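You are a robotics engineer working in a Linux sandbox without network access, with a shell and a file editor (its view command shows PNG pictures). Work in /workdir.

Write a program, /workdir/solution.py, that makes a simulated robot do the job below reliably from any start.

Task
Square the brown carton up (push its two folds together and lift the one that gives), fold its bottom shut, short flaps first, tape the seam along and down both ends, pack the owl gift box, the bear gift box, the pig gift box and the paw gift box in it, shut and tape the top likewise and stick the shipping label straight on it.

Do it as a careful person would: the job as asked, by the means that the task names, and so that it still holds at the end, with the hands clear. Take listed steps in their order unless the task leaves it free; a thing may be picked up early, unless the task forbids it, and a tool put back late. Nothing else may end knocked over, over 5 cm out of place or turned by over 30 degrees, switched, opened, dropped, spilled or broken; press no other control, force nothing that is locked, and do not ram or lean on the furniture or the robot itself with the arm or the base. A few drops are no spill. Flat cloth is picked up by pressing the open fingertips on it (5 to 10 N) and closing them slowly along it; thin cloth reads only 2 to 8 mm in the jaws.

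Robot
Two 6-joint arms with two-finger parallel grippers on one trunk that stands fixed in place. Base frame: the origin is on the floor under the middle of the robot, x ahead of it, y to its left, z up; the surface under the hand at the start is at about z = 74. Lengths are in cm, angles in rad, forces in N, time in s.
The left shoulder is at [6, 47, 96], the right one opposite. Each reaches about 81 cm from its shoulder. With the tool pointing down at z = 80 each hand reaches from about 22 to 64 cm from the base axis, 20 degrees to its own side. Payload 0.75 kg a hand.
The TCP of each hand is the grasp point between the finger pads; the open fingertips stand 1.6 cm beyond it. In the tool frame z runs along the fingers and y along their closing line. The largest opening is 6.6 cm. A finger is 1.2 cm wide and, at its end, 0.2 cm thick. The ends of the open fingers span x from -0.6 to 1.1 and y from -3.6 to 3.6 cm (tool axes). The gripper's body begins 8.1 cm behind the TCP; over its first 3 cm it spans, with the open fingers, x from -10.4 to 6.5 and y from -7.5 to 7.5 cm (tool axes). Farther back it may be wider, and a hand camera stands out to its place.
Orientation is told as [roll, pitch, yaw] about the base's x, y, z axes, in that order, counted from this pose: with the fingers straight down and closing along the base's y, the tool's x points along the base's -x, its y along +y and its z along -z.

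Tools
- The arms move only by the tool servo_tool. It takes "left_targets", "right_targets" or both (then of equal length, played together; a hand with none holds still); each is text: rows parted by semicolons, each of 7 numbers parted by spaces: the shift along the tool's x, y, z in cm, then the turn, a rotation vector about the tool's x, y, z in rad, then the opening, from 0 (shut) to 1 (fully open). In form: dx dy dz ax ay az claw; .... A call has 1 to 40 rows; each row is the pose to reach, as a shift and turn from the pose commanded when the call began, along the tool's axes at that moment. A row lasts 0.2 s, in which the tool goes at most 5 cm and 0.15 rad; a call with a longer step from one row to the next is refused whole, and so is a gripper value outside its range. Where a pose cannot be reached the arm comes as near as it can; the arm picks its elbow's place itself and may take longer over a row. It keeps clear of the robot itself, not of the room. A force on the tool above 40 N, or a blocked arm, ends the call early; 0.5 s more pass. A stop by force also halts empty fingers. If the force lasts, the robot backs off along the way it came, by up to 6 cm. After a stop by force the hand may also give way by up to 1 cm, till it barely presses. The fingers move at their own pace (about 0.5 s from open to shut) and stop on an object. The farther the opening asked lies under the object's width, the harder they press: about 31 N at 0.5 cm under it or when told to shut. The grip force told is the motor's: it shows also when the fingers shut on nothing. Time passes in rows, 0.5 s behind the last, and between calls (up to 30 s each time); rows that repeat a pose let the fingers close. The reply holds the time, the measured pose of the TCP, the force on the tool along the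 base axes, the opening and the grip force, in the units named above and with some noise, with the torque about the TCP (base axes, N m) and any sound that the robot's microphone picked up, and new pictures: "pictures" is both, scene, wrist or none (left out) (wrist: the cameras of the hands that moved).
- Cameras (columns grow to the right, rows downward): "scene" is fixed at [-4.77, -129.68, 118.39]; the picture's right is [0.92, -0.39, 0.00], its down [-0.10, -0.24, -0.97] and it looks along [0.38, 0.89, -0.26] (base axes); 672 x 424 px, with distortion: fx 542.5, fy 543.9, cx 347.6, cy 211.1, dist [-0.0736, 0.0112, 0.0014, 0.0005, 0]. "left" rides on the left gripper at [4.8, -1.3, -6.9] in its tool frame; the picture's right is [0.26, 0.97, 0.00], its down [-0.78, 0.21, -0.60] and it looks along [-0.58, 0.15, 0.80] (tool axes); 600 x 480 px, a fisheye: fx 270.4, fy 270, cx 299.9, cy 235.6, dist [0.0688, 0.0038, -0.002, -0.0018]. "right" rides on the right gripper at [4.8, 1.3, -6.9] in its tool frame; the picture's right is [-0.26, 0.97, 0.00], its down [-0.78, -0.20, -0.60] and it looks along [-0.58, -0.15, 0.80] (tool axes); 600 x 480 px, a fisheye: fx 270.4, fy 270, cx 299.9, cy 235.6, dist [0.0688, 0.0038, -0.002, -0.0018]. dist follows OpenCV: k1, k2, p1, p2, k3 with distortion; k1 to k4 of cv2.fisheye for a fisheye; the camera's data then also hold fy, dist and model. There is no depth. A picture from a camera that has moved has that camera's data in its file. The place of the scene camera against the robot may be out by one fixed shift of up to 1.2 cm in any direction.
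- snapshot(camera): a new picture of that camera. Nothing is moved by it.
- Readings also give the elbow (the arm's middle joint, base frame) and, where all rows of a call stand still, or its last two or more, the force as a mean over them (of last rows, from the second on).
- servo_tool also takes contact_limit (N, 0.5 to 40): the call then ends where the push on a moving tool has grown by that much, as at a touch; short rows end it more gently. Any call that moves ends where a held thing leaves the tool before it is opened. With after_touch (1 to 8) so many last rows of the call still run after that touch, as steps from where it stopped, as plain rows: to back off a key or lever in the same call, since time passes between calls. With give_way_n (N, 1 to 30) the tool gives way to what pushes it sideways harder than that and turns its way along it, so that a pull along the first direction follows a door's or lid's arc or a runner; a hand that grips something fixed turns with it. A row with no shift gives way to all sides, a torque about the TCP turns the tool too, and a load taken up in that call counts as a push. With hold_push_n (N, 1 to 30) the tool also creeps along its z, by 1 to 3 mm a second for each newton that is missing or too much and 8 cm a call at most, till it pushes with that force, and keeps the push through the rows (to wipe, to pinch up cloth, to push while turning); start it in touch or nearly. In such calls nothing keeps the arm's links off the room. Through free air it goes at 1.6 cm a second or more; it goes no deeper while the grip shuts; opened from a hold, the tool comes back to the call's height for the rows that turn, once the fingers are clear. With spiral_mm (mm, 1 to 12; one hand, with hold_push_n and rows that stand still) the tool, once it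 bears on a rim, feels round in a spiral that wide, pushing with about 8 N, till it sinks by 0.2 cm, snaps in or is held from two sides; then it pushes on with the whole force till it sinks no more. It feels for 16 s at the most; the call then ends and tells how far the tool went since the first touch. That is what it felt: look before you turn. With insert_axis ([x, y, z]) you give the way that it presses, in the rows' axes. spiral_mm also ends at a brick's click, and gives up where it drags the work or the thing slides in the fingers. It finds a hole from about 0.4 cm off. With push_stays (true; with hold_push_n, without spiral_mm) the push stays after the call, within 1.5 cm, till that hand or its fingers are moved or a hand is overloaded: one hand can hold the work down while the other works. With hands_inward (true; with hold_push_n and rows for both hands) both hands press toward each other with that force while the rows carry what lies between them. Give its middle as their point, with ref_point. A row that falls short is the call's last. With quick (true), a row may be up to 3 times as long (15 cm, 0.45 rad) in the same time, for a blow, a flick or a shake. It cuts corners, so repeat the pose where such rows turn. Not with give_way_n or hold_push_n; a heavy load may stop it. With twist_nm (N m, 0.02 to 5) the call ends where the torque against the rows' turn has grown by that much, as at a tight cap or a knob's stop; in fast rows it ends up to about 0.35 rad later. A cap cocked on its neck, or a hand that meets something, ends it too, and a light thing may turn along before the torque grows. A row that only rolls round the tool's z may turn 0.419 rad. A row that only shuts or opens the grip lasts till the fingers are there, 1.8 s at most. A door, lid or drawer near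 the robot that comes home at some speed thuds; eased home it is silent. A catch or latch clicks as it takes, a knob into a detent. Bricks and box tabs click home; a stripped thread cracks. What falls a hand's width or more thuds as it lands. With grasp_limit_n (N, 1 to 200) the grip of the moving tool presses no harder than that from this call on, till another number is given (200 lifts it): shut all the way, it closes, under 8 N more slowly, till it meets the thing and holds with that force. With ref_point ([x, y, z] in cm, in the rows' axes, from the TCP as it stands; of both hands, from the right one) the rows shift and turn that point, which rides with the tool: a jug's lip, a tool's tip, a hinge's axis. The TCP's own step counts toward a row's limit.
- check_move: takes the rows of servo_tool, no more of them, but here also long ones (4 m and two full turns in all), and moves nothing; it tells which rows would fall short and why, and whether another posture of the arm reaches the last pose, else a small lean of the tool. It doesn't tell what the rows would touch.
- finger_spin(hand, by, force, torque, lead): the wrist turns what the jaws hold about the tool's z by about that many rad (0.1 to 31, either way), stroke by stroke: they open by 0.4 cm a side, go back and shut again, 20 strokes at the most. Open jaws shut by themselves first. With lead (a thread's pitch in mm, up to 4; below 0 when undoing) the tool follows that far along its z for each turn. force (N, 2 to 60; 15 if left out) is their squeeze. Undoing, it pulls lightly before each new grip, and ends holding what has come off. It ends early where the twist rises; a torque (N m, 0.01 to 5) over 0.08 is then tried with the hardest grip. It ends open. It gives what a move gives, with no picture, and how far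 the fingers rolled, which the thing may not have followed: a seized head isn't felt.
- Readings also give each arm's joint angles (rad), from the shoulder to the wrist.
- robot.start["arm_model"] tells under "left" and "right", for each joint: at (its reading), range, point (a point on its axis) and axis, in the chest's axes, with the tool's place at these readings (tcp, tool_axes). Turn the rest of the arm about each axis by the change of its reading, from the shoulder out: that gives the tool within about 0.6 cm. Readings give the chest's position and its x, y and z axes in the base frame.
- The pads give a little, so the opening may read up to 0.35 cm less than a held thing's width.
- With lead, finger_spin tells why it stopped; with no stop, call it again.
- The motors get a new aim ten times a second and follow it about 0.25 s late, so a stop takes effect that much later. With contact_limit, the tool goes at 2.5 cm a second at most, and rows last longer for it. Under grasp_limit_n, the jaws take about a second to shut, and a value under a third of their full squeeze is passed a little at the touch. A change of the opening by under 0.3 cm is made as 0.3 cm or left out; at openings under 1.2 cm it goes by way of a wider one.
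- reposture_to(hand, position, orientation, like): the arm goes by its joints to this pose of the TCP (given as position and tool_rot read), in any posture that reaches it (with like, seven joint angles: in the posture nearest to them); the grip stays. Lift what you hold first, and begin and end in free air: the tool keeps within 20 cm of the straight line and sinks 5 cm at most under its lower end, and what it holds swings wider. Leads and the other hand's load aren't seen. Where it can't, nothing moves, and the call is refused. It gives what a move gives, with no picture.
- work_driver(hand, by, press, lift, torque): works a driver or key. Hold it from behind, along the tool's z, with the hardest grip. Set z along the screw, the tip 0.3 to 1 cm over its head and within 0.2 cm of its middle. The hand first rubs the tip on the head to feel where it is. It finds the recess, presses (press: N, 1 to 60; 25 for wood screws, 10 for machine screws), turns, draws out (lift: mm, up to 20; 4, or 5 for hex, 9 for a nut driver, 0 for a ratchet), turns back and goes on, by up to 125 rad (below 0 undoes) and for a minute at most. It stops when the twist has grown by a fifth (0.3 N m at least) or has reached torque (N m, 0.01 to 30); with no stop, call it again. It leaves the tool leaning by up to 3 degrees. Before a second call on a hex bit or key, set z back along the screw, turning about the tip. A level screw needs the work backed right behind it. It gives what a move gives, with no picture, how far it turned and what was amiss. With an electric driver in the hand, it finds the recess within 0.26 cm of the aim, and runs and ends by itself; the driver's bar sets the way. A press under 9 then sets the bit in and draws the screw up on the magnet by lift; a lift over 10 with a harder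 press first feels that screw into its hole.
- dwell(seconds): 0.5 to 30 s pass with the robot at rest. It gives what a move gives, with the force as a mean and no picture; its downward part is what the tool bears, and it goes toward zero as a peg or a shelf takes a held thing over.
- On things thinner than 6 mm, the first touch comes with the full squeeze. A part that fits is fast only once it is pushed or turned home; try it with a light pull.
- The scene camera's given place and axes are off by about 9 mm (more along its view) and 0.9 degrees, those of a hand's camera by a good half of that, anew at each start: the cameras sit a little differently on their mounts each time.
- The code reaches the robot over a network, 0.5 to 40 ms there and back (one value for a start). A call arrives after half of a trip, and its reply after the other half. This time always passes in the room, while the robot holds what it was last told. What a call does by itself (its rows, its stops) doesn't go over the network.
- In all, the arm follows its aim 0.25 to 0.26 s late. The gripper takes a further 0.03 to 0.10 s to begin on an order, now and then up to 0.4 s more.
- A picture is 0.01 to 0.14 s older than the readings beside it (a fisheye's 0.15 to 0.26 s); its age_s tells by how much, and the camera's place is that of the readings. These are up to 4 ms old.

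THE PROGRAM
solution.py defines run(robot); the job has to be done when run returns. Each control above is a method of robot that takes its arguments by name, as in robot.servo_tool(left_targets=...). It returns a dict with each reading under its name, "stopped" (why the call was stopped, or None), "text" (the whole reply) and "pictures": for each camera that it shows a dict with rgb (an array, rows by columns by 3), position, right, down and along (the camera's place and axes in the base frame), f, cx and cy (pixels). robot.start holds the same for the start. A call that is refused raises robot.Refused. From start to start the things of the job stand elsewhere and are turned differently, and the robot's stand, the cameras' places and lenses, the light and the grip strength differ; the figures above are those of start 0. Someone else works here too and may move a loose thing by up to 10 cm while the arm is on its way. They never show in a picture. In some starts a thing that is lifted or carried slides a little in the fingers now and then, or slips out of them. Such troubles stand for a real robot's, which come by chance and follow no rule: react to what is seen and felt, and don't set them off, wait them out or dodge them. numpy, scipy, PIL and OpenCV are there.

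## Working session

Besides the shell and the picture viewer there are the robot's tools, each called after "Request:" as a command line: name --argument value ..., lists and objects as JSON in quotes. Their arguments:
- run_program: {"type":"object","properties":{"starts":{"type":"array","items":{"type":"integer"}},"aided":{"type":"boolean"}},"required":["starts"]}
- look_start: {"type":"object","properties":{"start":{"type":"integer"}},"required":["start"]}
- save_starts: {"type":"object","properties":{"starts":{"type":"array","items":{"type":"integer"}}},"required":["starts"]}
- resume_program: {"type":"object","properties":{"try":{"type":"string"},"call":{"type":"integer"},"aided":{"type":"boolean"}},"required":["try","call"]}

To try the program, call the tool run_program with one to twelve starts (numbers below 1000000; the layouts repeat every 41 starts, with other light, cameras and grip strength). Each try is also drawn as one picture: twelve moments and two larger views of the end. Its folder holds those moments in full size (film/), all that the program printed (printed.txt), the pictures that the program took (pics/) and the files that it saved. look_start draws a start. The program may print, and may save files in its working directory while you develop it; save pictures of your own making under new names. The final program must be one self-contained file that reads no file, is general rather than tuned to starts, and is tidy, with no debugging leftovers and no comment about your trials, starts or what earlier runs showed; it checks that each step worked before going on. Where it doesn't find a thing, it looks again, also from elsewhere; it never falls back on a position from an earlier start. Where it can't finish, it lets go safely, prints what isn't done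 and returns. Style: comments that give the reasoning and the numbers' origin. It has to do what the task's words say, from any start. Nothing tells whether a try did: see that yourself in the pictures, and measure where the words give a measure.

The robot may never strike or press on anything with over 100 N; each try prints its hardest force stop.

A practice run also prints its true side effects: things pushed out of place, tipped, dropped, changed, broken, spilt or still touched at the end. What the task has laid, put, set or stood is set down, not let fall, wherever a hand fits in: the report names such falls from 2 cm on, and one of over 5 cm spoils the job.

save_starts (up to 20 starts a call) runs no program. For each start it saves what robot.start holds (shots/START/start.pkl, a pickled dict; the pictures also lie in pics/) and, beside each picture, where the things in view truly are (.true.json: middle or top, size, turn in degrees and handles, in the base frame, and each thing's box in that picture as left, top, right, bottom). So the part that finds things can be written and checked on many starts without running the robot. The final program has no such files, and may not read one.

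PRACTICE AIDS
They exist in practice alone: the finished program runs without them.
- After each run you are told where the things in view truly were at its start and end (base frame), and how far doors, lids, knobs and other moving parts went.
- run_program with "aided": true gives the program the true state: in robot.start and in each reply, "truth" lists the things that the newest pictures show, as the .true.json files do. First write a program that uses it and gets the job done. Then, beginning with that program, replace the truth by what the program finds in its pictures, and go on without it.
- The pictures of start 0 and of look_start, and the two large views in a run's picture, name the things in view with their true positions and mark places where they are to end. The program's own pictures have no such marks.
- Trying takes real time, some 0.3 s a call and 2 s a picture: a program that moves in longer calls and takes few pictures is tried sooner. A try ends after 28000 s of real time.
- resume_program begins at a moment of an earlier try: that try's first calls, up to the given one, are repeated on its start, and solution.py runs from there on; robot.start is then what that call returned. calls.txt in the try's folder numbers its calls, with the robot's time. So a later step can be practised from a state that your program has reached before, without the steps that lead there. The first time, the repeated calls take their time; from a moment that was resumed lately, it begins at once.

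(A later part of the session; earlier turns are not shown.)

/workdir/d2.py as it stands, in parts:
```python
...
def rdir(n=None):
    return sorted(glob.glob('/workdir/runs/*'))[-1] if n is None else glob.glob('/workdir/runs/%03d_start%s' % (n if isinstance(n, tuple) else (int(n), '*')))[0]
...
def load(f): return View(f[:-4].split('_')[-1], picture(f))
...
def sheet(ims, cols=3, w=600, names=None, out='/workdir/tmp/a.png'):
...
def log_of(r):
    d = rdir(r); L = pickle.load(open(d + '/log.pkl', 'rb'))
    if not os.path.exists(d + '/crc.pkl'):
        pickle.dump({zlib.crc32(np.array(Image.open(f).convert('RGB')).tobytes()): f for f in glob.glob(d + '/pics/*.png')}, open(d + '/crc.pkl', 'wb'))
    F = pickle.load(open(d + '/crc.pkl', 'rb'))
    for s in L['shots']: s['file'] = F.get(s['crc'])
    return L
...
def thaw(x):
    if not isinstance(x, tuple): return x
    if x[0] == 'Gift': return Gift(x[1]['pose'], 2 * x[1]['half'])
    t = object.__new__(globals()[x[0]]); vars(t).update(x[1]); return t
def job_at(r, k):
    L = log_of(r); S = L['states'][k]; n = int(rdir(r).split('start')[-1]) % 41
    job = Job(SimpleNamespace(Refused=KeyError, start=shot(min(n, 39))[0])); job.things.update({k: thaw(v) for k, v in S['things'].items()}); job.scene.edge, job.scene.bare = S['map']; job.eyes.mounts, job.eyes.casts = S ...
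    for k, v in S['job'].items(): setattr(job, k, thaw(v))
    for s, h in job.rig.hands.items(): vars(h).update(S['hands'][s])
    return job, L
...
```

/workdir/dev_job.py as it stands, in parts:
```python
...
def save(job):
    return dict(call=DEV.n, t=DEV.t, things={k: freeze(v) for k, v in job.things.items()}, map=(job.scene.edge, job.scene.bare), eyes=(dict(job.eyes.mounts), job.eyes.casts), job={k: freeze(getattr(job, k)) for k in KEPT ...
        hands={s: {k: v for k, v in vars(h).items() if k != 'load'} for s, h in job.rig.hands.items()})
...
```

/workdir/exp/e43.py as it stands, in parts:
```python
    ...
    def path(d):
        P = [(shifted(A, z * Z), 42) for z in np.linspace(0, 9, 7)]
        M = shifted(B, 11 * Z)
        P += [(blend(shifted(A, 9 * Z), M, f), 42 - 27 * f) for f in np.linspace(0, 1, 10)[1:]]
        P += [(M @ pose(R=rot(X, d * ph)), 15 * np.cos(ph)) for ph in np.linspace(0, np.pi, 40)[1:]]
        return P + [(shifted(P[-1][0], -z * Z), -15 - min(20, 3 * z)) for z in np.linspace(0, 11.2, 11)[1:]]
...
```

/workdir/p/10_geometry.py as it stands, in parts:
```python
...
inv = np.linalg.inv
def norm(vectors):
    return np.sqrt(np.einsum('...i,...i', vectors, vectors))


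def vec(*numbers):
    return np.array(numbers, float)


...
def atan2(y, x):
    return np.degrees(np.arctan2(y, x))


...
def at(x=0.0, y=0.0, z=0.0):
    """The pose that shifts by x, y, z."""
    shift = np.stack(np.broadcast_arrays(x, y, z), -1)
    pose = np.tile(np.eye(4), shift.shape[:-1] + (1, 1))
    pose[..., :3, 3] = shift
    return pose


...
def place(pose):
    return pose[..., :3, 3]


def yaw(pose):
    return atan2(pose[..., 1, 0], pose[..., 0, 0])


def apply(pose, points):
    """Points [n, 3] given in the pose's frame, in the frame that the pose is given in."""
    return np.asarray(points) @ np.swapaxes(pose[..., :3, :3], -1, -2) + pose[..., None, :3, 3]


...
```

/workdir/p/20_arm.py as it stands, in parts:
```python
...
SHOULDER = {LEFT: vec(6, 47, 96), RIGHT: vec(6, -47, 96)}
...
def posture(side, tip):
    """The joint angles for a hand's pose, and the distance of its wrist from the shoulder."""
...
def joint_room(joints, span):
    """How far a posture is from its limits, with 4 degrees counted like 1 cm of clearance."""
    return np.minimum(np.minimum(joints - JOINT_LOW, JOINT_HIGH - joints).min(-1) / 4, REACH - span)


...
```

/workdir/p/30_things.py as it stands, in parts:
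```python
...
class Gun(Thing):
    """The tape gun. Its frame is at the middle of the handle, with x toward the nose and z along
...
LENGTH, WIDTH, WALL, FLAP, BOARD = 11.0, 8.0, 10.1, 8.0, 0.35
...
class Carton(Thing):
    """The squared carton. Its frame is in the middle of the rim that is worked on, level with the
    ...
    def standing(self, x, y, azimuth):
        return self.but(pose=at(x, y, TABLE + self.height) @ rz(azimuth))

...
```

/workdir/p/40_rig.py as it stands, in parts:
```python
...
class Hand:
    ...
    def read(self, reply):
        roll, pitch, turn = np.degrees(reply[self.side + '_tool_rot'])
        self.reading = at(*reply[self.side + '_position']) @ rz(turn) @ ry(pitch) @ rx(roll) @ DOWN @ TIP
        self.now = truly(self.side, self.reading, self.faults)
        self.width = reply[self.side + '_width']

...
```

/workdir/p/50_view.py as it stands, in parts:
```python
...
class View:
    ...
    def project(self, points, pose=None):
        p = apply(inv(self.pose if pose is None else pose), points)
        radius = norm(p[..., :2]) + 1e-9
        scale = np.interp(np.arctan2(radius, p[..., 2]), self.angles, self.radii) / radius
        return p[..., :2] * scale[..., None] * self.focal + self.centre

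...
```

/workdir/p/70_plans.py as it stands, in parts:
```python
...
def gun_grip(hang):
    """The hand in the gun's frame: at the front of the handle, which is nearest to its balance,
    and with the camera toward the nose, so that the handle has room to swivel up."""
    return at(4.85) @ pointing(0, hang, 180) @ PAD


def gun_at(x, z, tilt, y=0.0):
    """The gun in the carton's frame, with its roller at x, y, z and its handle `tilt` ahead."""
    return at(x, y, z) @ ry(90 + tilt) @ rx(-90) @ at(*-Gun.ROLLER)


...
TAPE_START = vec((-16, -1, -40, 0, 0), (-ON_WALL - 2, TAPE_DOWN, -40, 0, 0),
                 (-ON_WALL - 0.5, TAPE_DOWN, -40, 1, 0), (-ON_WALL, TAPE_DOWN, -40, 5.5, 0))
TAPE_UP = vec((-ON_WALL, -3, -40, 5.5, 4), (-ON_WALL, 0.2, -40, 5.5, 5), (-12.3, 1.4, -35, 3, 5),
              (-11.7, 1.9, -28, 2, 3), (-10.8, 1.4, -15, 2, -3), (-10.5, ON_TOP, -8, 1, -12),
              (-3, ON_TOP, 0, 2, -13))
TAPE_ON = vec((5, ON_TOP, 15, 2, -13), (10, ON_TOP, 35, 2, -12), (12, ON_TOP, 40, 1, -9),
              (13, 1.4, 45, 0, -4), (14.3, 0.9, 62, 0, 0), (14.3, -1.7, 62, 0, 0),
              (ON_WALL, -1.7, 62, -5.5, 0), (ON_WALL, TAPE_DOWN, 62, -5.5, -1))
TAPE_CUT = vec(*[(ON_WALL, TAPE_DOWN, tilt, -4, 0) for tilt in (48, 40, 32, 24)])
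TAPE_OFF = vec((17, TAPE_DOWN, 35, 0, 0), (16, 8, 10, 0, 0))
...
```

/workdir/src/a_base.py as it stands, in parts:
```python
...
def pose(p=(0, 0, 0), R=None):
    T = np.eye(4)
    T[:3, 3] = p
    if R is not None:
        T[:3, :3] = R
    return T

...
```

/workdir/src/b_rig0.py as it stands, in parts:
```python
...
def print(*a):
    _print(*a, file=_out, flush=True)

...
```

```bash
cd /workdir && export OMP_NUM_THREADS=1 OPENBLAS_NUM_THREADS=1; cat > tmp/q.py <<'EOF'
exec(open('d2.py').read())
K=np.vstack([TAPE_START,TAPE_UP,TAPE_ON,TAPE_CUT,TAPE_OFF])
for r in ((95,44),(95,59)):
    job=job_at(r,7); c=job.carton
    print(r, place(c.pose), yaw(c.pose), 'spot', place(job.taping.pose), yaw(job.taping.pose))
    for cc in (c, job.taping):
      for hang in (43,53,59):
        j,s=posture(RIGHT, cc.pose@gun_at(*K.T[:3])@gun_grip(hang)); room=joint_room(j,s)
        print(hang,[(int(i),round(room[i],1),j[i].round().astype(int).tolist()) for i in np.argsort(room)[:2]])
EOF
python3 tmp/q.py; grep -h "grip gun" runs/089*/out.txt runs/095*/out.txt | awk -F'[][]' '{split($2,a," "); printf "%s ", a[5]}'
```

```text
-0.6 -0.3 -1.9 -4. -0.6 -4.2 -0.7 -0.4 -1.2 -1.4 -0. -4.3 -16. -18.2 -16.2 -18.1 2.4 -0.6 -17.1 0.2 -4.9 1. -0.6 -2.4 -2.3 -0. 0.2 -15.2 0. -16.3 0.3 -12.7 -1.1 -1.9 -2.6 0.4 -12.6 -2.7 0.4 -4.7 -8.8 -0.7 -6. -12. -1.7 -1.9 -14.9 0.2 -1.7 -15.2 0.5 -2.7 -15. 0.3 -3.1 -1.3 -2.6 -4.3 -1.8 -4.8 -14.6 0.6 -1.5 -13.3 0.5 -0.8 Traceback (most recent call last):
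  File "/workdir/tmp/q.py", line 4, in <module>
    job=job_at(r,7); c=job.carton
                       ^^^^^^^^^^
AttributeError: 'tuple' object has no attribute 'carton'
```

```bash
cd /workdir && export OMP_NUM_THREADS=1 OPENBLAS_NUM_THREADS=1; grep -A7 "^def job_at" d2.py | tail -3 | cut -c1-200; grep "^def \(look_at\|trace\|looks_sheet\|film\|legs\)" d2.py; sed -i 's/job=job_at(r,7)/job,L=sorted(job_at(r,7),key=lambda x:isinstance(x,dict))/' tmp/q.py; python3 tmp/q.py
```

```text
    return job, L
def surveyed(r):
    """Eyes of a run just before calibration"""
def look_at(r, k, L=None):
def looks_sheet(r, ks, w=450, cols=4):
def trace(r, t0, t1, side=RIGHT, F=np.eye(4), P=np.eye(4)):
def film(r, t):
def legs(r, end='top', t0=0):
(95, 44) [ 41.78 -12.41  92.21] 138.07438706054762 spot [ 42.  -12.   92.1] 135.0
43 [(0, np.float64(1.7), [-4, 45, 43, 58, 85, -35]), (1, np.float64(4.1), [-2, 41, 57, 60, 79, -43])]
53 [(0, np.float64(-1.7), [-2, 60, 11, 54, 102, -21]), (5, np.float64(0.6), [0, 46, 35, 53, 94, -27])]
59 [(0, np.float64(-3.7), [-2, 59, 11, 52, 107, -21]), (5, np.float64(-1.4), [1, 57, 11, 52, 107, -17])]
43 [(0, np.float64(3.4), [-4, 39, 53, 58, 80, -38]), (15, np.float64(3.7), [95, 41, 55, -71, 87, 27])]
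53 [(0, np.float64(-0.0), [-3, 51, 27, 53, 96, -25]), (15, np.float64(0.1), [94, 54, 29, -69, 101, 14])]
59 [(0, np.float64(-2.1), [-2, 59, 11, 51, 106, -19]), (15, np.float64(-2.0), [93, 63, 11, -70, 109, 6])]
(95, 59) [ 37.11 -13.89  92.24] 134.57295625604317 spot [ 38.  -14.   92.1] 135.0
43 [(15, np.float64(4.6), [100, 39, 59, -71, 92, 30]), (16, np.float64(5.2), [100, 40, 62, -71, 91, 34])]
53 [(15, np.float64(1.0), [99, 49, 38, -68, 104, 20]), (16, np.float64(1.7), [99, 49, 43, -67, 102, 25])]
59 [(15, np.float64(-1.0), [98, 62, 11, -71, 114, 7]), (16, np.float64(-0.3), [98, 59, 23, -68, 111, 15])]
43 [(15, np.float64(5.1), [99, 37, 62, -71, 91, 31]), (16, np.float64(5.8), [99, 39, 65, -71, 89, 35])]
53 [(15, np.float64(1.6), [98, 47, 42, -68, 102, 22]), (16, np.float64(2.3), [98, 47, 47, -67, 100, 26])]
59 [(15, np.float64(-0.4), [97, 58, 19, -69, 111, 11]), (16, np.float64(0.2), [97, 55, 30, -66, 108, 19])]
```

```bash
cd /workdir; sed -n '/^class Gun/,/^class Flat/p' p/30_things.py
```

```text
class Gun(Thing):
    """The tape gun. Its frame is at the middle of the handle, with x toward the nose and z along
    the roll's axis, which is upright while it lies on the table."""
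    HEIGHT, WEIGHT, PERIOD, CLEAR = 2.9, 4.0, 360, 0.7
    BALANCE, HUB = vec(11, 1.5, 0), vec(12.7, 2.47, 0)
    CONTACT = ROLLER = vec(23.45, -3.3, 0)
    # On either side, or standing on its handle's end and either its roll or its roller.
    rests = at(z=vec(HEIGHT, HEIGHT, 3.05, 1.7)) @ ry(vec(0, 0, -21, -7)) @ rx(vec(0, 180, -90, 90))
    parts = [Block(at(0.28), vec(6.15, 1.0, 1.45)), Block(at(21, -1), vec(4.0, 3.6, 2.7)),
             Block(at(*HUB), vec(5.1, 2.7, 2.6)), Block(at(*HUB), vec(2.7, 5.1, 2.6))]
    painted = [parts[0], Block(at(*HUB + 2.7 * Z), vec(2.8, 2.8, 0))]
    outline = outline_of(*faces_of(parts[0], 1.0), circle(HUB + 2.7 * Z, 3.55),
                         circle(HUB + 2.4 * Z, 5.3), circle(HUB - 2.4 * Z, 5.3))
    bulk = np.vstack([balls(lattice((-4.5, -1, 2.5), [0], [0]), 1.9),
                      balls(HUB + place(rz(np.arange(0, 360, 60)) @ at(3)), 3.0),
                      balls([(19.5, -1, 0), (22.5, -2.3, 0), (22.5, 0.5, 0)], 2.7)])


# The carton: half its inner length and width, its walls' height from crease to crease, the length
# of a flap, and the board's thickness.
LENGTH, WIDTH, WALL, FLAP, BOARD = 11.0, 8.0, 10.1, 8.0, 0.35
DEPTH = WALL / 2 + FLAP  # from the middle of a wall to the end of its flap
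SHORT, LONG = (0, 1), (2, 3)  # the flaps at +x and -x, and at -y and +y


class Flat(Thing):
```

```bash
cd /workdir && export OMP_NUM_THREADS=1 OPENBLAS_NUM_THREADS=1; cat > tmp/q.py <<'EOF'
exec(open('d2.py').read())
np.set_printoptions(precision=1)
K=np.vstack([TAPE_START,TAPE_UP,TAPE_ON,TAPE_CUT,TAPE_OFF]).copy()
K[0,:3]=-15,-1,-30; K[4,2]=-38; K[5,2]=-33; K[6,2]=-29; K[7,2]=-24; K[15,2]=50; K[16,2]=54; K[17,2]=58
job,L=job_at((95,59),7)
for fl in (False,True):
  for hang in (40,59):
    for x,y,a in ((42,-12,135),(38,-14,135),(38,-16,135),(36,-18,135),(38,-18,135),(38,-16,143)):
        c=Carton(None,floored=fl).standing(x,y,a)
        j,s=posture(RIGHT, c.pose@gun_at(*K.T[:3])@gun_grip(hang)); room=joint_room(j,s)
        print(fl,hang,(x,y,a),round(norm(vec(x,y)-SHOULDER[RIGHT][:2])),*['%d:%.1f'%(i,room[i]) for i in np.argsort(room)[:5]])
EOF
python3 tmp/q.py
```

```text
False 40 (42, -12, 135) 50 15:6.2 16:6.5 0:6.7 1:6.8 24:6.9
False 40 (38, -14, 135) 46 15:7.8 16:8.1 10:8.2 18:8.8 24:9.0
False 40 (38, -16, 135) 45 10:8.4 15:9.6 18:9.7 11:9.8 16:10.0
False 40 (36, -18, 135) 42 10:8.6 11:10.1 18:10.4 17:10.6 16:10.7
False 40 (38, -18, 135) 43 10:8.7 11:9.6 0:10.0 1:10.0 18:10.5
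False 40 (38, -16, 143) 45 1:5.7 0:6.0 2:6.9 5:7.0 6:7.1
False 59 (42, -12, 135) 50 15:-0.6 16:-0.3 24:0.2 0:0.2 1:0.4
False 59 (38, -14, 135) 46 15:1.1 16:1.4 24:2.4 14:2.4 17:2.4
False 59 (38, -16, 135) 45 15:2.9 16:3.3 24:3.8 0:3.8 1:4.0
False 59 (36, -18, 135) 42 15:4.5 16:4.9 24:5.4 0:5.5 1:5.6
False 59 (38, -18, 135) 43 0:3.7 1:3.7 6:4.5 5:4.6 15:4.7
False 59 (38, -16, 143) 45 1:-0.4 0:-0.1 2:0.7 5:0.8 6:0.9
True 40 (42, -12, 135) 50 10:4.9 18:6.2 11:6.7 1:7.4 17:7.8
True 40 (38, -14, 135) 46 10:4.6 18:6.9 11:7.2 9:8.2 17:8.5
True 40 (38, -16, 135) 45 10:4.9 11:6.9 18:7.7 9:8.7 1:9.0
True 40 (36, -18, 135) 42 10:5.0 11:7.2 18:8.3 9:9.1 1:9.7
True 40 (38, -18, 135) 43 10:5.2 11:6.6 18:8.5 1:8.9 9:9.3
True 40 (38, -16, 143) 45 11:5.0 10:6.4 1:6.8 2:7.4 3:7.6
True 59 (42, -12, 135) 50 16:1.7 15:1.9 18:1.9 1:2.2 17:2.4
True 59 (38, -14, 135) 46 16:3.4 18:3.6 15:3.7 17:4.2 14:5.5
True 59 (38, -16, 135) 45 18:5.3 16:5.4 15:5.6 1:5.9 17:6.2
True 59 (36, -18, 135) 42 18:6.2 16:7.1 15:7.3 1:7.6 17:7.8
True 59 (38, -18, 135) 43 1:5.7 18:6.4 0:6.8 2:6.8 3:7.2
True 59 (38, -16, 143) 45 1:1.4 2:2.6 0:2.7 3:3.0 4:3.2
```

```bash
cd /workdir && export OMP_NUM_THREADS=1 OPENBLAS_NUM_THREADS=1; cat p/60_eyes.py | sed -n '/^class Eyes/,$p'; cat > tmp/q.py <<'EOF'
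exec(open('d2.py').read())
L=log_of((95,44))
S=[s for s in L['shots'] if 880<s['reply']['t']<901]
print([(round(s['reply']['t']),s.keys()) for s in S][:2], len(S))
fs=sorted(glob.glob(rdir((95,44))+'/pics/*.png'))
print([os.path.basename(f) for f in fs[-8:]])
sheet(fs[-5:-1],2,500)
EOF
python3 tmp/q.py
```

```text
class Eyes:
    def __init__(self, rig):
        self.rig, self.scene = rig, rig.scene
        self.mounts = dict.fromkeys(MOUNT, np.zeros(6))
        self.views, self.casts = [], {}

    def view(self, camera):
        picture = self.rig.robot.snapshot(camera=camera)['pictures'][camera]
        view = View(camera, picture, np.vstack([hand.bulk() for hand in self.rig.hands.values()]))
        view.given, view.reading = view.pose, camera in SIDES and self.rig.hands[camera].reading
        view.pose = self.true_camera(view, {})
        return view

    def true_camera(self, view, changes):
        """Where a picture was taken from, by the calibration with these changes."""
        camera = view.camera
        pose = view.given @ from_steps(self.mounts[camera] + changes.get((camera, 'mount'), 0) + changes.get(view, 0))
        if camera not in SIDES:
            return pose
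        faults = self.rig.hands[camera].faults + changes.get((camera, 'faults'), 0)
        return truly(camera, view.reading, faults) @ inv(view.reading) @ pose

    @lru_cache(maxsize=8)
    def mask(self, view, name):
        """The pixels of a thing's colour. A gift box is a patch of white and its own colour; that
        and the label are filled in where they bear print."""
        def painted(paint):
            return (cv2.inRange(view.colour, *PAINTS[paint] + self.casts[view.camera]) > 0) & view.clear

        own, white = painted(name), painted('label')
        mask = np.float32(own)
        if name not in ('carton', 'gun'):
            patches = ndimage.label(ndimage.binary_closing(own | white, iterations=2))[0]
            sizes, owns, whites = (np.bincount(patches.ravel(), np.ravel(part)) for part in (patches > 0, own, white))
            mask[:] = 0
            for patch in np.flatnonzero((sizes > 100) & (owns > 0.04 * sizes) & (whites > 0.1 * sizes)):
                hull = cv2.convexHull(cv2.findNonZero(np.uint8(patches == patch)))
                inside = cv2.fillConvexPoly(0 * mask, hull, 1)
                around = cv2.dilate(inside, None, iterations=3) > 0
                if name not in GIFT_SIZES or name == max(GIFT_SIZES, key=lambda g: painted(g)[around].sum()):
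                    mask = np.maximum(mask, inside)
        return cv2.GaussianBlur(mask, (0, 0), 2)

    def tried(self, views, name, thing, doubt, frame=None):
        """How good a guess turns out, by its edges and its colour, and the thing as fitted.

        Each picture's evidence is kept apart, so that it can be taken anew once the others have
        narrowed the search.
        """
        varied = partial(thing.varied, frame=at(*place(thing.pose)) if frame is None else frame)
        evidence, sight, match = {None: (np.diag(doubt ** -2.0), 0 * doubt)}, {}, {}
        for view in views + views * (len(views) > 1):
            evidence.pop(view, None)
            weight, pull = map(sum, zip(*evidence.values()))
            mean, spread, sight[view], match[view] = fit_outline(
                view, lambda values: (view.pose @ from_steps(values[:6]), varied(values[6:])),
                self.scene.blocks(name), np.r_[np.zeros(6), np.linalg.solve(weight, pull)],
                block_diag(np.diag(PLAY[view.camera] ** 2), inv(weight)), self.rig.random)
            if match[view] > 0.35:
                sure = inv(spread[6:, 6:])
                evidence[view] = sure - weight, sure @ mean[6:] - pull
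        thing = varied(np.linalg.solve(*map(sum, zip(*evidence.values()))))
        seen = sum(sight.values())
        agreement = sum(sight[view] * match[view] for view in views) / max(seen, 0.4 + 0.5 * seen)
        colour = max(shown(view, self.mask(view, name), thing, thing.pose) for view in views)
        return Guess(agreement / thing.CLEAR * min(0.7 + 0.5 * colour, 1), thing)

    def searched(self, view, name, thing, doubt, *grid):
        return best_of(Guess(0, thing), *(self.tried([view], name, thing.but(pose=pose), doubt)
                                          for pose in likely_poses(view, self.mask(view, name), thing, *grid)))

    def glance(self, name, *cameras, or_else=(), within=16):
        """Finds a thing anew from where the cameras are, also if someone has moved it. `or_else`
        are other shapes that it may have, such as the one it had before a step."""
        guises = [expected(thing) for thing in (self.scene.things[name], *or_else)]
        self.rig.wait(0.5)  # pictures are up to 0.3 s old
        views = [self.view(camera) for camera in cameras]
        for view, hand in itertools.product(views, self.rig.hands.values()):
            load = moved(hand.now, hand.load.bulk)
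            view.clear &= ~view.covered_by(balls(load[:, :3], load[:, 3] + 0.5))
        guess, *others = (self.tried(views, name, *guise) for guise in guises)
        guess = best_of(guess, *(other._replace(merit=other.merit - 0.06) for other in others))
        for (thing, doubt), view in itertools.product(guises, views):
            if guess.merit < 0.9:
                alone = best_of(self.tried([view], name, thing, doubt),
                                self.searched(view, name, thing, doubt, *around(thing, within, thing.PERIOD / 2)))
                guess = best_of(guess, self.tried(views, name, alone.thing, doubt))
                if view is views[0]:  # from the others it may be hidden by something foreign
                    guess = best_of(guess, alone._replace(merit=alone.merit - 0.15))
        if guess.merit > 0.7:
            self.scene.things[name] = guess.thing
        return guess.merit > 0.7

    def aim(self, side, target, distance, slope, azimuth=None):
        plan = plan_look(self.scene, self.rig.hands[side], self.rig.hands[OTHER[side]].bulk(),
                         target, distance, slope, azimuth)
        if plan.room > 0.5:
            self.rig.travel(side, plan.path[0], 1.0)
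        return plan.choice.azimuth

    def find(self, name, side, distance=26, slope=65, or_else=()):
        """Goes to look at a thing; where it isn't found, from farther off and from elsewhere."""
        target = self.scene.things[name].middle
        self.rig.rest(OTHER[side])
        azimuth = None
        for farther, turn in ((0, 50), (8, -100), (12, 50), (16, 0)):
            azimuth = self.aim(side, target, distance + farther, slope, azimuth) + turn
            if self.glance(name, side, 'scene', or_else=or_else, within=18 + farther):
                return self.scene.things[name]
        raise Trouble(f'the {name} is not found')

    def grip_on(self, side, name, thing, *cameras):
        """Sees how a thing sits in the fingers. Returns the hand's pose in the thing's frame."""
        self.rig.wait(0.5)
        hand, views = self.rig.hands[side], [self.view(camera) for camera in cameras]
        pads, guess = hand.now @ inv(PAD), Guess(0.6, thing.but(pose=hand.now @ inv(hand.load.grip)))
        for swivel in (0, -12, 12, -24, 24, -36, 36):
            if guess.merit < 0.85:
                held = thing.but(pose=pads @ ry(swivel) @ PAD @ inv(hand.load.grip))
                guess = best_of(guess, self.tried(views, name, held, IN_HAND, pads))
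        hand.hold(thing, inv(guess.thing.pose) @ hand.now)
        return hand.load.grip

    def sees_paint(self, name, side):
        """Whether a thing's colour is still where it was."""
        self.rig.wait(0.5)
        view, thing = self.view(side), self.scene.things[name]
        return shown(view, self.mask(view, name), thing, thing.pose) > 0.55

    def sees_tape(self, side, end):
        """Whether tape runs from 3 cm down that end well onto the seam. It makes the board's blue
        0.4 to 0.6 weaker than it is 5.5 cm to either side, except farther off, where it glares."""
        pose = self.scene.things['carton'].pose
        self.rig.rest(OTHER[side])
        self.aim(side, place(pose @ at(8 * end)), 24, 45, yaw(pose) + 90 + 90 * end)
        self.glance('carton', side, 'scene')
        line = vec(*((LENGTH + BOARD, 0, z) for z in (-3, -1.5)), *((x, 0, 0) for x in (10, 8, 6)))
        points = line * (end, 1, 1) + np.outer((-1, 1, -5.5, 5.5), Y)[:, None]
        view = self.view(side)
        pixels = view.project(apply(self.scene.things['carton'].pose, points))
        blue, clear = view.sample(view.colour[..., 1], pixels), view.sample(view.clear, pixels).min(0) > 0.9
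        return (blue[:2].mean(0) < blue[2:].mean(0) - 0.15)[clear].all()

    def survey(self):
        """Finds the things, and calibrates the robot by seeing them from many postures."""
        shapes = {'carton': Flat(at(z=TABLE)), 'gun': Gun(at(z=TABLE + Gun.HEIGHT)),
                  'feeder': Feeder(at(z=TABLE + Feeder.HEIGHT)),
                  **{name: Gift(at(z=TABLE + size[2] / 2), size) for name, size in GIFT_SIZES.items()}}
        self.views = [self.view(camera) for camera in (LEFT, RIGHT, 'scene')]
        looks = map(self.look_down, lattice((40, 52, 30), (36, 18, -2, -26, -55), [TABLE]))
        first = self.views[:2] + list(itertools.islice(looks, 5))
        self.find_casts()
        best = dict.fromkeys(shapes, Guess(0, None))
        for count, view in enumerate(itertools.chain(first, looks), 1):
            for name, shape in shapes.items():
                turns = np.arange(0, shape.PERIOD, 10) - shape.PERIOD / 2
                best[name] = best_of(best[name], self.searched(
                    view, name, shape, ON_TABLE, range(20, 72), range(-85, 45), turns))
            missing = [name for name, guess in best.items() if guess.merit < 0.95 - count / 60]
            if count >= len(first) and not missing:
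                break
        expect(not missing, 'not found: ' + ', '.join(missing))
        self.scene.things.update({name: guess.thing for name, guess in best.items()})
        map_table(self.scene, self.views)
        for side in (RIGHT, LEFT):
            self.rig.rest(OTHER[side])
            for pose in plan_tour(self.scene, side, self.rig.hands[OTHER[side]].bulk(), self.rig.random):
                self.rig.travel(side, pose, 1.0)
                self.still_view(side)
        self.calibrate()
        map_table(self.scene, self.views)

    def look_down(self, spot):
        side = RIGHT if spot[1] < 0 else LEFT
        self.rig.rest(OTHER[side])
        self.aim(side, spot, 40, 80)
        return self.still_view(side)

    def find_casts(self):
        """Each camera's colour cast is told by the table. The carton is the yellowest third of it."""
        ground, seen = lattice(range(30, 60), range(-62, 30), [TABLE]), {}
        for view in self.views:
            pixels = view.project(ground)
            seen.setdefault(view.camera, []).extend(
                view.sample(view.colour, pixels)[view.sample(view.clear, pixels) > 0.9])
        for camera, colours in seen.items():
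            self.casts[camera] = np.median(sorted(colours, key=lambda c: c[1])[len(colours) // 3:], 0)

    def still_view(self, side):
        self.rig.wait(0.5)
        self.views.append(self.view(side))
        return self.views[-1]

    def calibrate(self):
        """Finds each thing in each picture by itself, and then the faults that make all pictures
        agree best. Outlines that stay far off count less and less."""
        things, sights = self.scene.things, {}
        for view, (name, thing) in itertools.product(self.views, things.items()):
            merit, thing = self.searched(view, name, thing, ASKEW, *around(thing, 6, 10))
            if merit > 0.65:
                sights.setdefault(view, {})[name] = Sight(view, view.pose, thing, self.scene.blocks(name))
        doubts = {**dict.fromkeys(things, ON_TABLE * (4, 4, 1, 1, 1, 2)),
                  **{(camera, 'mount'): doubt for camera, doubt in MOUNT.items()},
                  **{(side, 'faults'): FAULTS for side in SIDES},
                  **{view: PLAY[view.camera] for view in self.views}}
        spreads = np.concatenate(list(doubts.values()))
        index = dict(zip(doubts, np.split(np.arange(len(spreads)), np.cumsum(list(map(len, doubts.values()))))))

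        def changes(values):
            return {key: (spreads * values)[i] for key, i in index.items()}

        def fitted(name, changed):
            return things[name].varied(changed[name], at(*place(things[name].pose)))

        def misfits(view, changed):
            pose = self.true_camera(view, changed)
            return np.concatenate([sight.shifts(pose, fitted(name, changed)) for name, sight in sights[view].items()])

        values = 0 * spreads
        for pixels in (60, 20, 8, 4, 3):
            weight, pull = np.eye(len(values)), -values
            for view, seen in sights.items():
                keys = index.keys() & {view, (view.camera, 'mount'), (view.camera, 'faults'), *seen}
                basis = np.eye(len(values))[np.concatenate([index[key] for key in keys])]
                off = misfits(view, changes(values))
                levers = slopes(lambda step: misfits(view, changes(values + step @ basis)), 0 * basis[:, 0]) @ basis
                trust = np.concatenate([sight.weights for sight in seen.values()]) / (1 + (off / pixels) ** 2) ** 2 / 2
                weight, pull = weight + levers.T * trust @ levers, pull - levers.T * trust @ off
            values = values + np.linalg.solve(weight, pull)
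        changed = changes(values)
        things.update({name: fitted(name, changed) for name in things})
        for view in self.views:
            view.pose = self.true_camera(view, changed)
        for camera in MOUNT:
            self.mounts[camera] = self.mounts[camera] + changed[camera, 'mount']
        for side, hand in self.rig.hands.items():
            hand.correct(changed[side, 'faults'])


[(882, dict_keys(['camera', 'crc', 'reply', 'T', 'file'])), (882, dict_keys(['camera', 'crc', 'reply', 'T', 'file']))] 8
['451_right.png', '452_scene.png', '453_right.png', '457_left.png', '458_scene.png', '459_left.png', '463_left.png', '464_scene.png']
```

View /workdir/tmp/a.png

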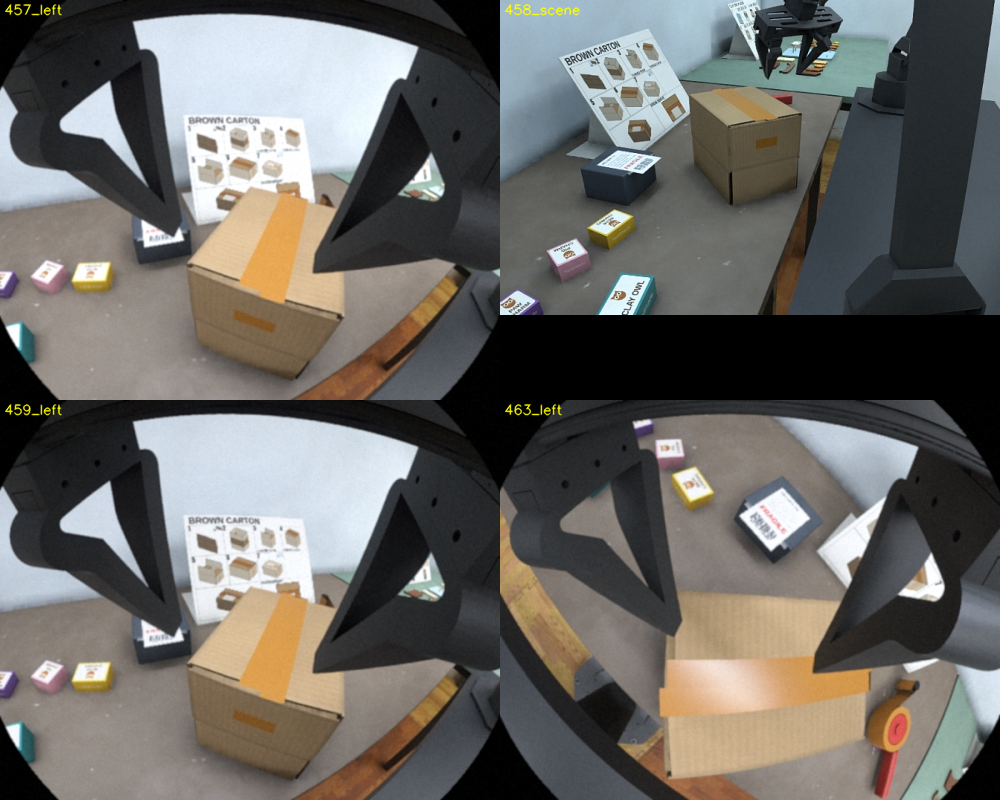

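```bash
cd /workdir && export OMP_NUM_THREADS=1 OPENBLAS_NUM_THREADS=1; for f in runs/0[6-9]*/out.txt; do h=$(grep "heard" $f | grep -i "snap" | sed 's/ *heard /:/; s/ //g' | tr '\n' ' '); [ -n "$h" ] && echo "${f:5:11} $h"; done; cat > tmp/q.py <<'EOF'
exec(open('d2.py').read())
np.set_printoptions(precision=1)
for r,t0,t1 in (((95,44),825,853),((95,46),0,800)):
  L=log_of(r)
  lk=[l for l in L['looks'] if l['kind']=='grip' and l['name']=='gun' and l['t']<t1]
  lk=lk[-1] if t0 else lk[1]
  if not t0: t0,t1=lk['t']+20,lk['t']+48
  g=inv(thaw(lk['after']).pose)@lk['tip']; c=thaw([l for l in L['looks'] if l['name']=='carton' and l['t']<lk['t']][-1]['after']).pose
  for rep,h in L['calls']:
    if t0<rep['t']<t1:
        o=[]
        for P in h[RIGHT][:2]:
            G=inv(c)@P@inv(g); o.append(np.r_[place(G@at(*Gun.ROLLER)), atan2(-G[0,0],-G[2,0])])
        print(round(rep['t']),*o,rep.get('heard',''),rep['right_wrist_force'], round(np.degrees(rep['right_joint angles'][3])))
EOF
python3 tmp/q.py
```

```text
071_start0/ 601:snap 
077_start0/ 654:snap 
079_start0/ 1247:snap,rip,rip,rip 1278:rip,rip,snap,rip 1282:snap 
081_start1/ 587:snap 714:snap 841:snap 
081_start3/ 640:snap 770:snap 888:snap 
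081_start4/ 597:snap 729:snap 860:snap 
081_start5/ 690:snap 817:snap 1378:rip,snap,rip 1386:snap,rip,rip,rip 1416:rip,rip,snap,rip 1419:snap 1511:snap,rip,rip,rip 1541:rip,rip,snap,rip 1544:rip,snap 1630:rip,snap,rip 1638:snap,rip,rip,rip 1668:rip,rip,snap,rip 1671:snap 
083_start12 622:snap 1183:rip,snap,rip 1192:snap,rip,rip,rip 1222:rip,rip,snap,rip 1225:snap 
083_start7/ 605:snap 
089_start2/ 701:snap 1341:rip,snap,rip 1349:snap,rip,rip,rip,rip 1380:rip,rip,snap,rip 1383:snap 
089_start22 699:snap 1303:snap,rip,snap,rip,rip,rip 1333:rip,rip,snap,rip 1336:snap 
089_start26 846:snap 1625:snap,rip,rip,rip 1656:rip,rip,snap,rip 1659:snap 
089_start6/ 746:snap 1326:rip,snap,rip 1334:snap,rip,rip,rip 1365:rip,rip,snap,rip 1368:snap 
095_start44 846:rip,snap,rip 849:snap 
095_start46 676:snap 1271:snap,rip,rip,rip,rip 1301:rip,rip,snap,rip 1304:rip,snap 
095_start47 707:snap 1370:rip,rip,snap,rip 1374:snap 
095_start52 1011:snap 1770:rip,snap,rip 1778:snap,rip,rip,rip 1808:rip,rip,snap,rip 1812:snap 
095_start59 692:snap 
095_start77 731:snap 1370:snap,rip,rip,rip,rip 1400:rip,rip,snap,rip 1403:snap 
095_start80 730:snap 1336:rip,snap,rip 1345:snap,rip,rip,rip,rip 1376:rip,snap,rip 1379:snap 
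826 [-3.  -0.   0.9 -0. ] [-2.6  0.8  1.  -0.1]  [3.1, 1.1, 12.4] 74
829 [-3.  -0.   0.9 -0. ] [-2.6  0.8  0.9 -0.1]  [3.0, -0.3, 12.1] 74
830 [-3.  -0.   0.9 -0. ] [-2.6  0.8  0.9 -0.1]  [1.9, 0.8, 13.7] 74
838 [12.1 -0.  -4.5 62. ] [ 9.6 -0.   0.4 36.2] rip, rip, rip, rip, rip [1.1, -5.4, 7.4] 51
846 [12.1 -0.  -4.5 62. ] [11.5  0.7 -5.3 63.6] rip, snap, rip [-4.5, 3.1, -3.0] 13
848 [12.1 -0.  -4.5 48. ] [11.1  0.6 -5.4 49.8]  [-1.9, 10.7, -2.8] 42
849 [12.1 -0.  -4.5 40. ] [11.4  0.5 -5.  42.1] snap [-2.8, 9.5, -1.1] 51
853 [16. -0.  8. 10.] [16.  -0.1  7.4 11.1]  [-0.8, -3.7, -5.9] 24
653 [-3.  -0.   0.9 -0. ] [-2.4  0.8  1.2 -0.7]  [2.0, -0.8, 12.0] 89
656 [-3.  -0.   0.9 -0. ] [-2.4  0.8  1.2 -0.7]  [2.5, 1.1, 11.8] 89
657 [-3.  -0.   0.9 -0. ] [-2.4  0.8  1.2 -0.7]  [2.2, 0.5, 11.7] 89
665 [12.1 -0.  -4.5 62. ] [ 9.9  0.   0.2 35.2] rip, rip, rip, rip, rip [0.4, -2.8, 7.0] 73
673 [12.1 -0.  -4.5 62. ] [11.3  0.4 -4.7 63.1] rip, rip [-4.8, 3.7, -2.3] 58
675 [12.1 -0.  -4.5 48. ] [10.9  0.5 -5.1 49.6]  [-4.9, 7.6, -4.3] 68
676 [12.1 -0.  -4.5 40. ] [11.1  0.5 -5.1 42.1] snap [-3.9, 7.1, -4.1] 73
```

```bash
cd /workdir && export OMP_NUM_THREADS=1 OPENBLAS_NUM_THREADS=1; cat > tmp/ends.py <<'EOF'
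"""ends.py RUN starts: rectified end walls + top after each taping"""
exec(open('d2.py').read())
rows=[]
for s in sys.argv[2:]:
  r=(int(sys.argv[1]),int(s)); L=log_of(r); F=pickle.load(open(rdir(r)+'/crc.pkl','rb')); ims=[]
  for k in (7,16):
    if k not in L['states']: continue
    t1=L['states'].get(k+1,{'t':1e9})['t']
    lks=[l for l in L['looks'] if L['states'][k]['t']<l['t']<=t1+.1 and l['name']=='carton']
    i=max(i for i,l in enumerate(lks) if l['views'][0][0]=='right')
    for l,end in zip(lks[i:i+2],(-1,1)):
        cam,crc,pose=l['views'][0]; v=load(F[crc]); v.pose=pose; c=thaw(l['after']).pose
        u,y=np.meshgrid(np.arange(-8,11,.125),np.arange(-8,8,.125),indexing='ij')
        P=np.dstack([end*(LENGTH+BOARD+np.minimum(u,0)),y,-np.maximum(u,0)])
        px=np.float32(v.project(apply(c,P.reshape(-1,3)))).reshape(*u.shape,2)
        im=cv2.remap(v.rgb,px[...,0],px[...,1],cv2.INTER_LINEAR)
        for z in range(0,11): im[64+8*z,:4+4*(z%5==0)]=255
        cv2.putText(im,s,(2,12),0,.4,(255,255,0),1); ims.append(im)
  ims+=[0*ims[0]]*(4-len(ims)); rows.append(np.hstack(ims))
rows+=[0*rows[0]]*(len(rows)%2)
Image.fromarray(np.vstack([np.hstack(rows[i:i+2]) for i in range(0,len(rows),2)])).save('tmp/a.png')
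EOF
python3 tmp/ends.py 95 44 46 47 52 77 80
```

```text
(no output)
```

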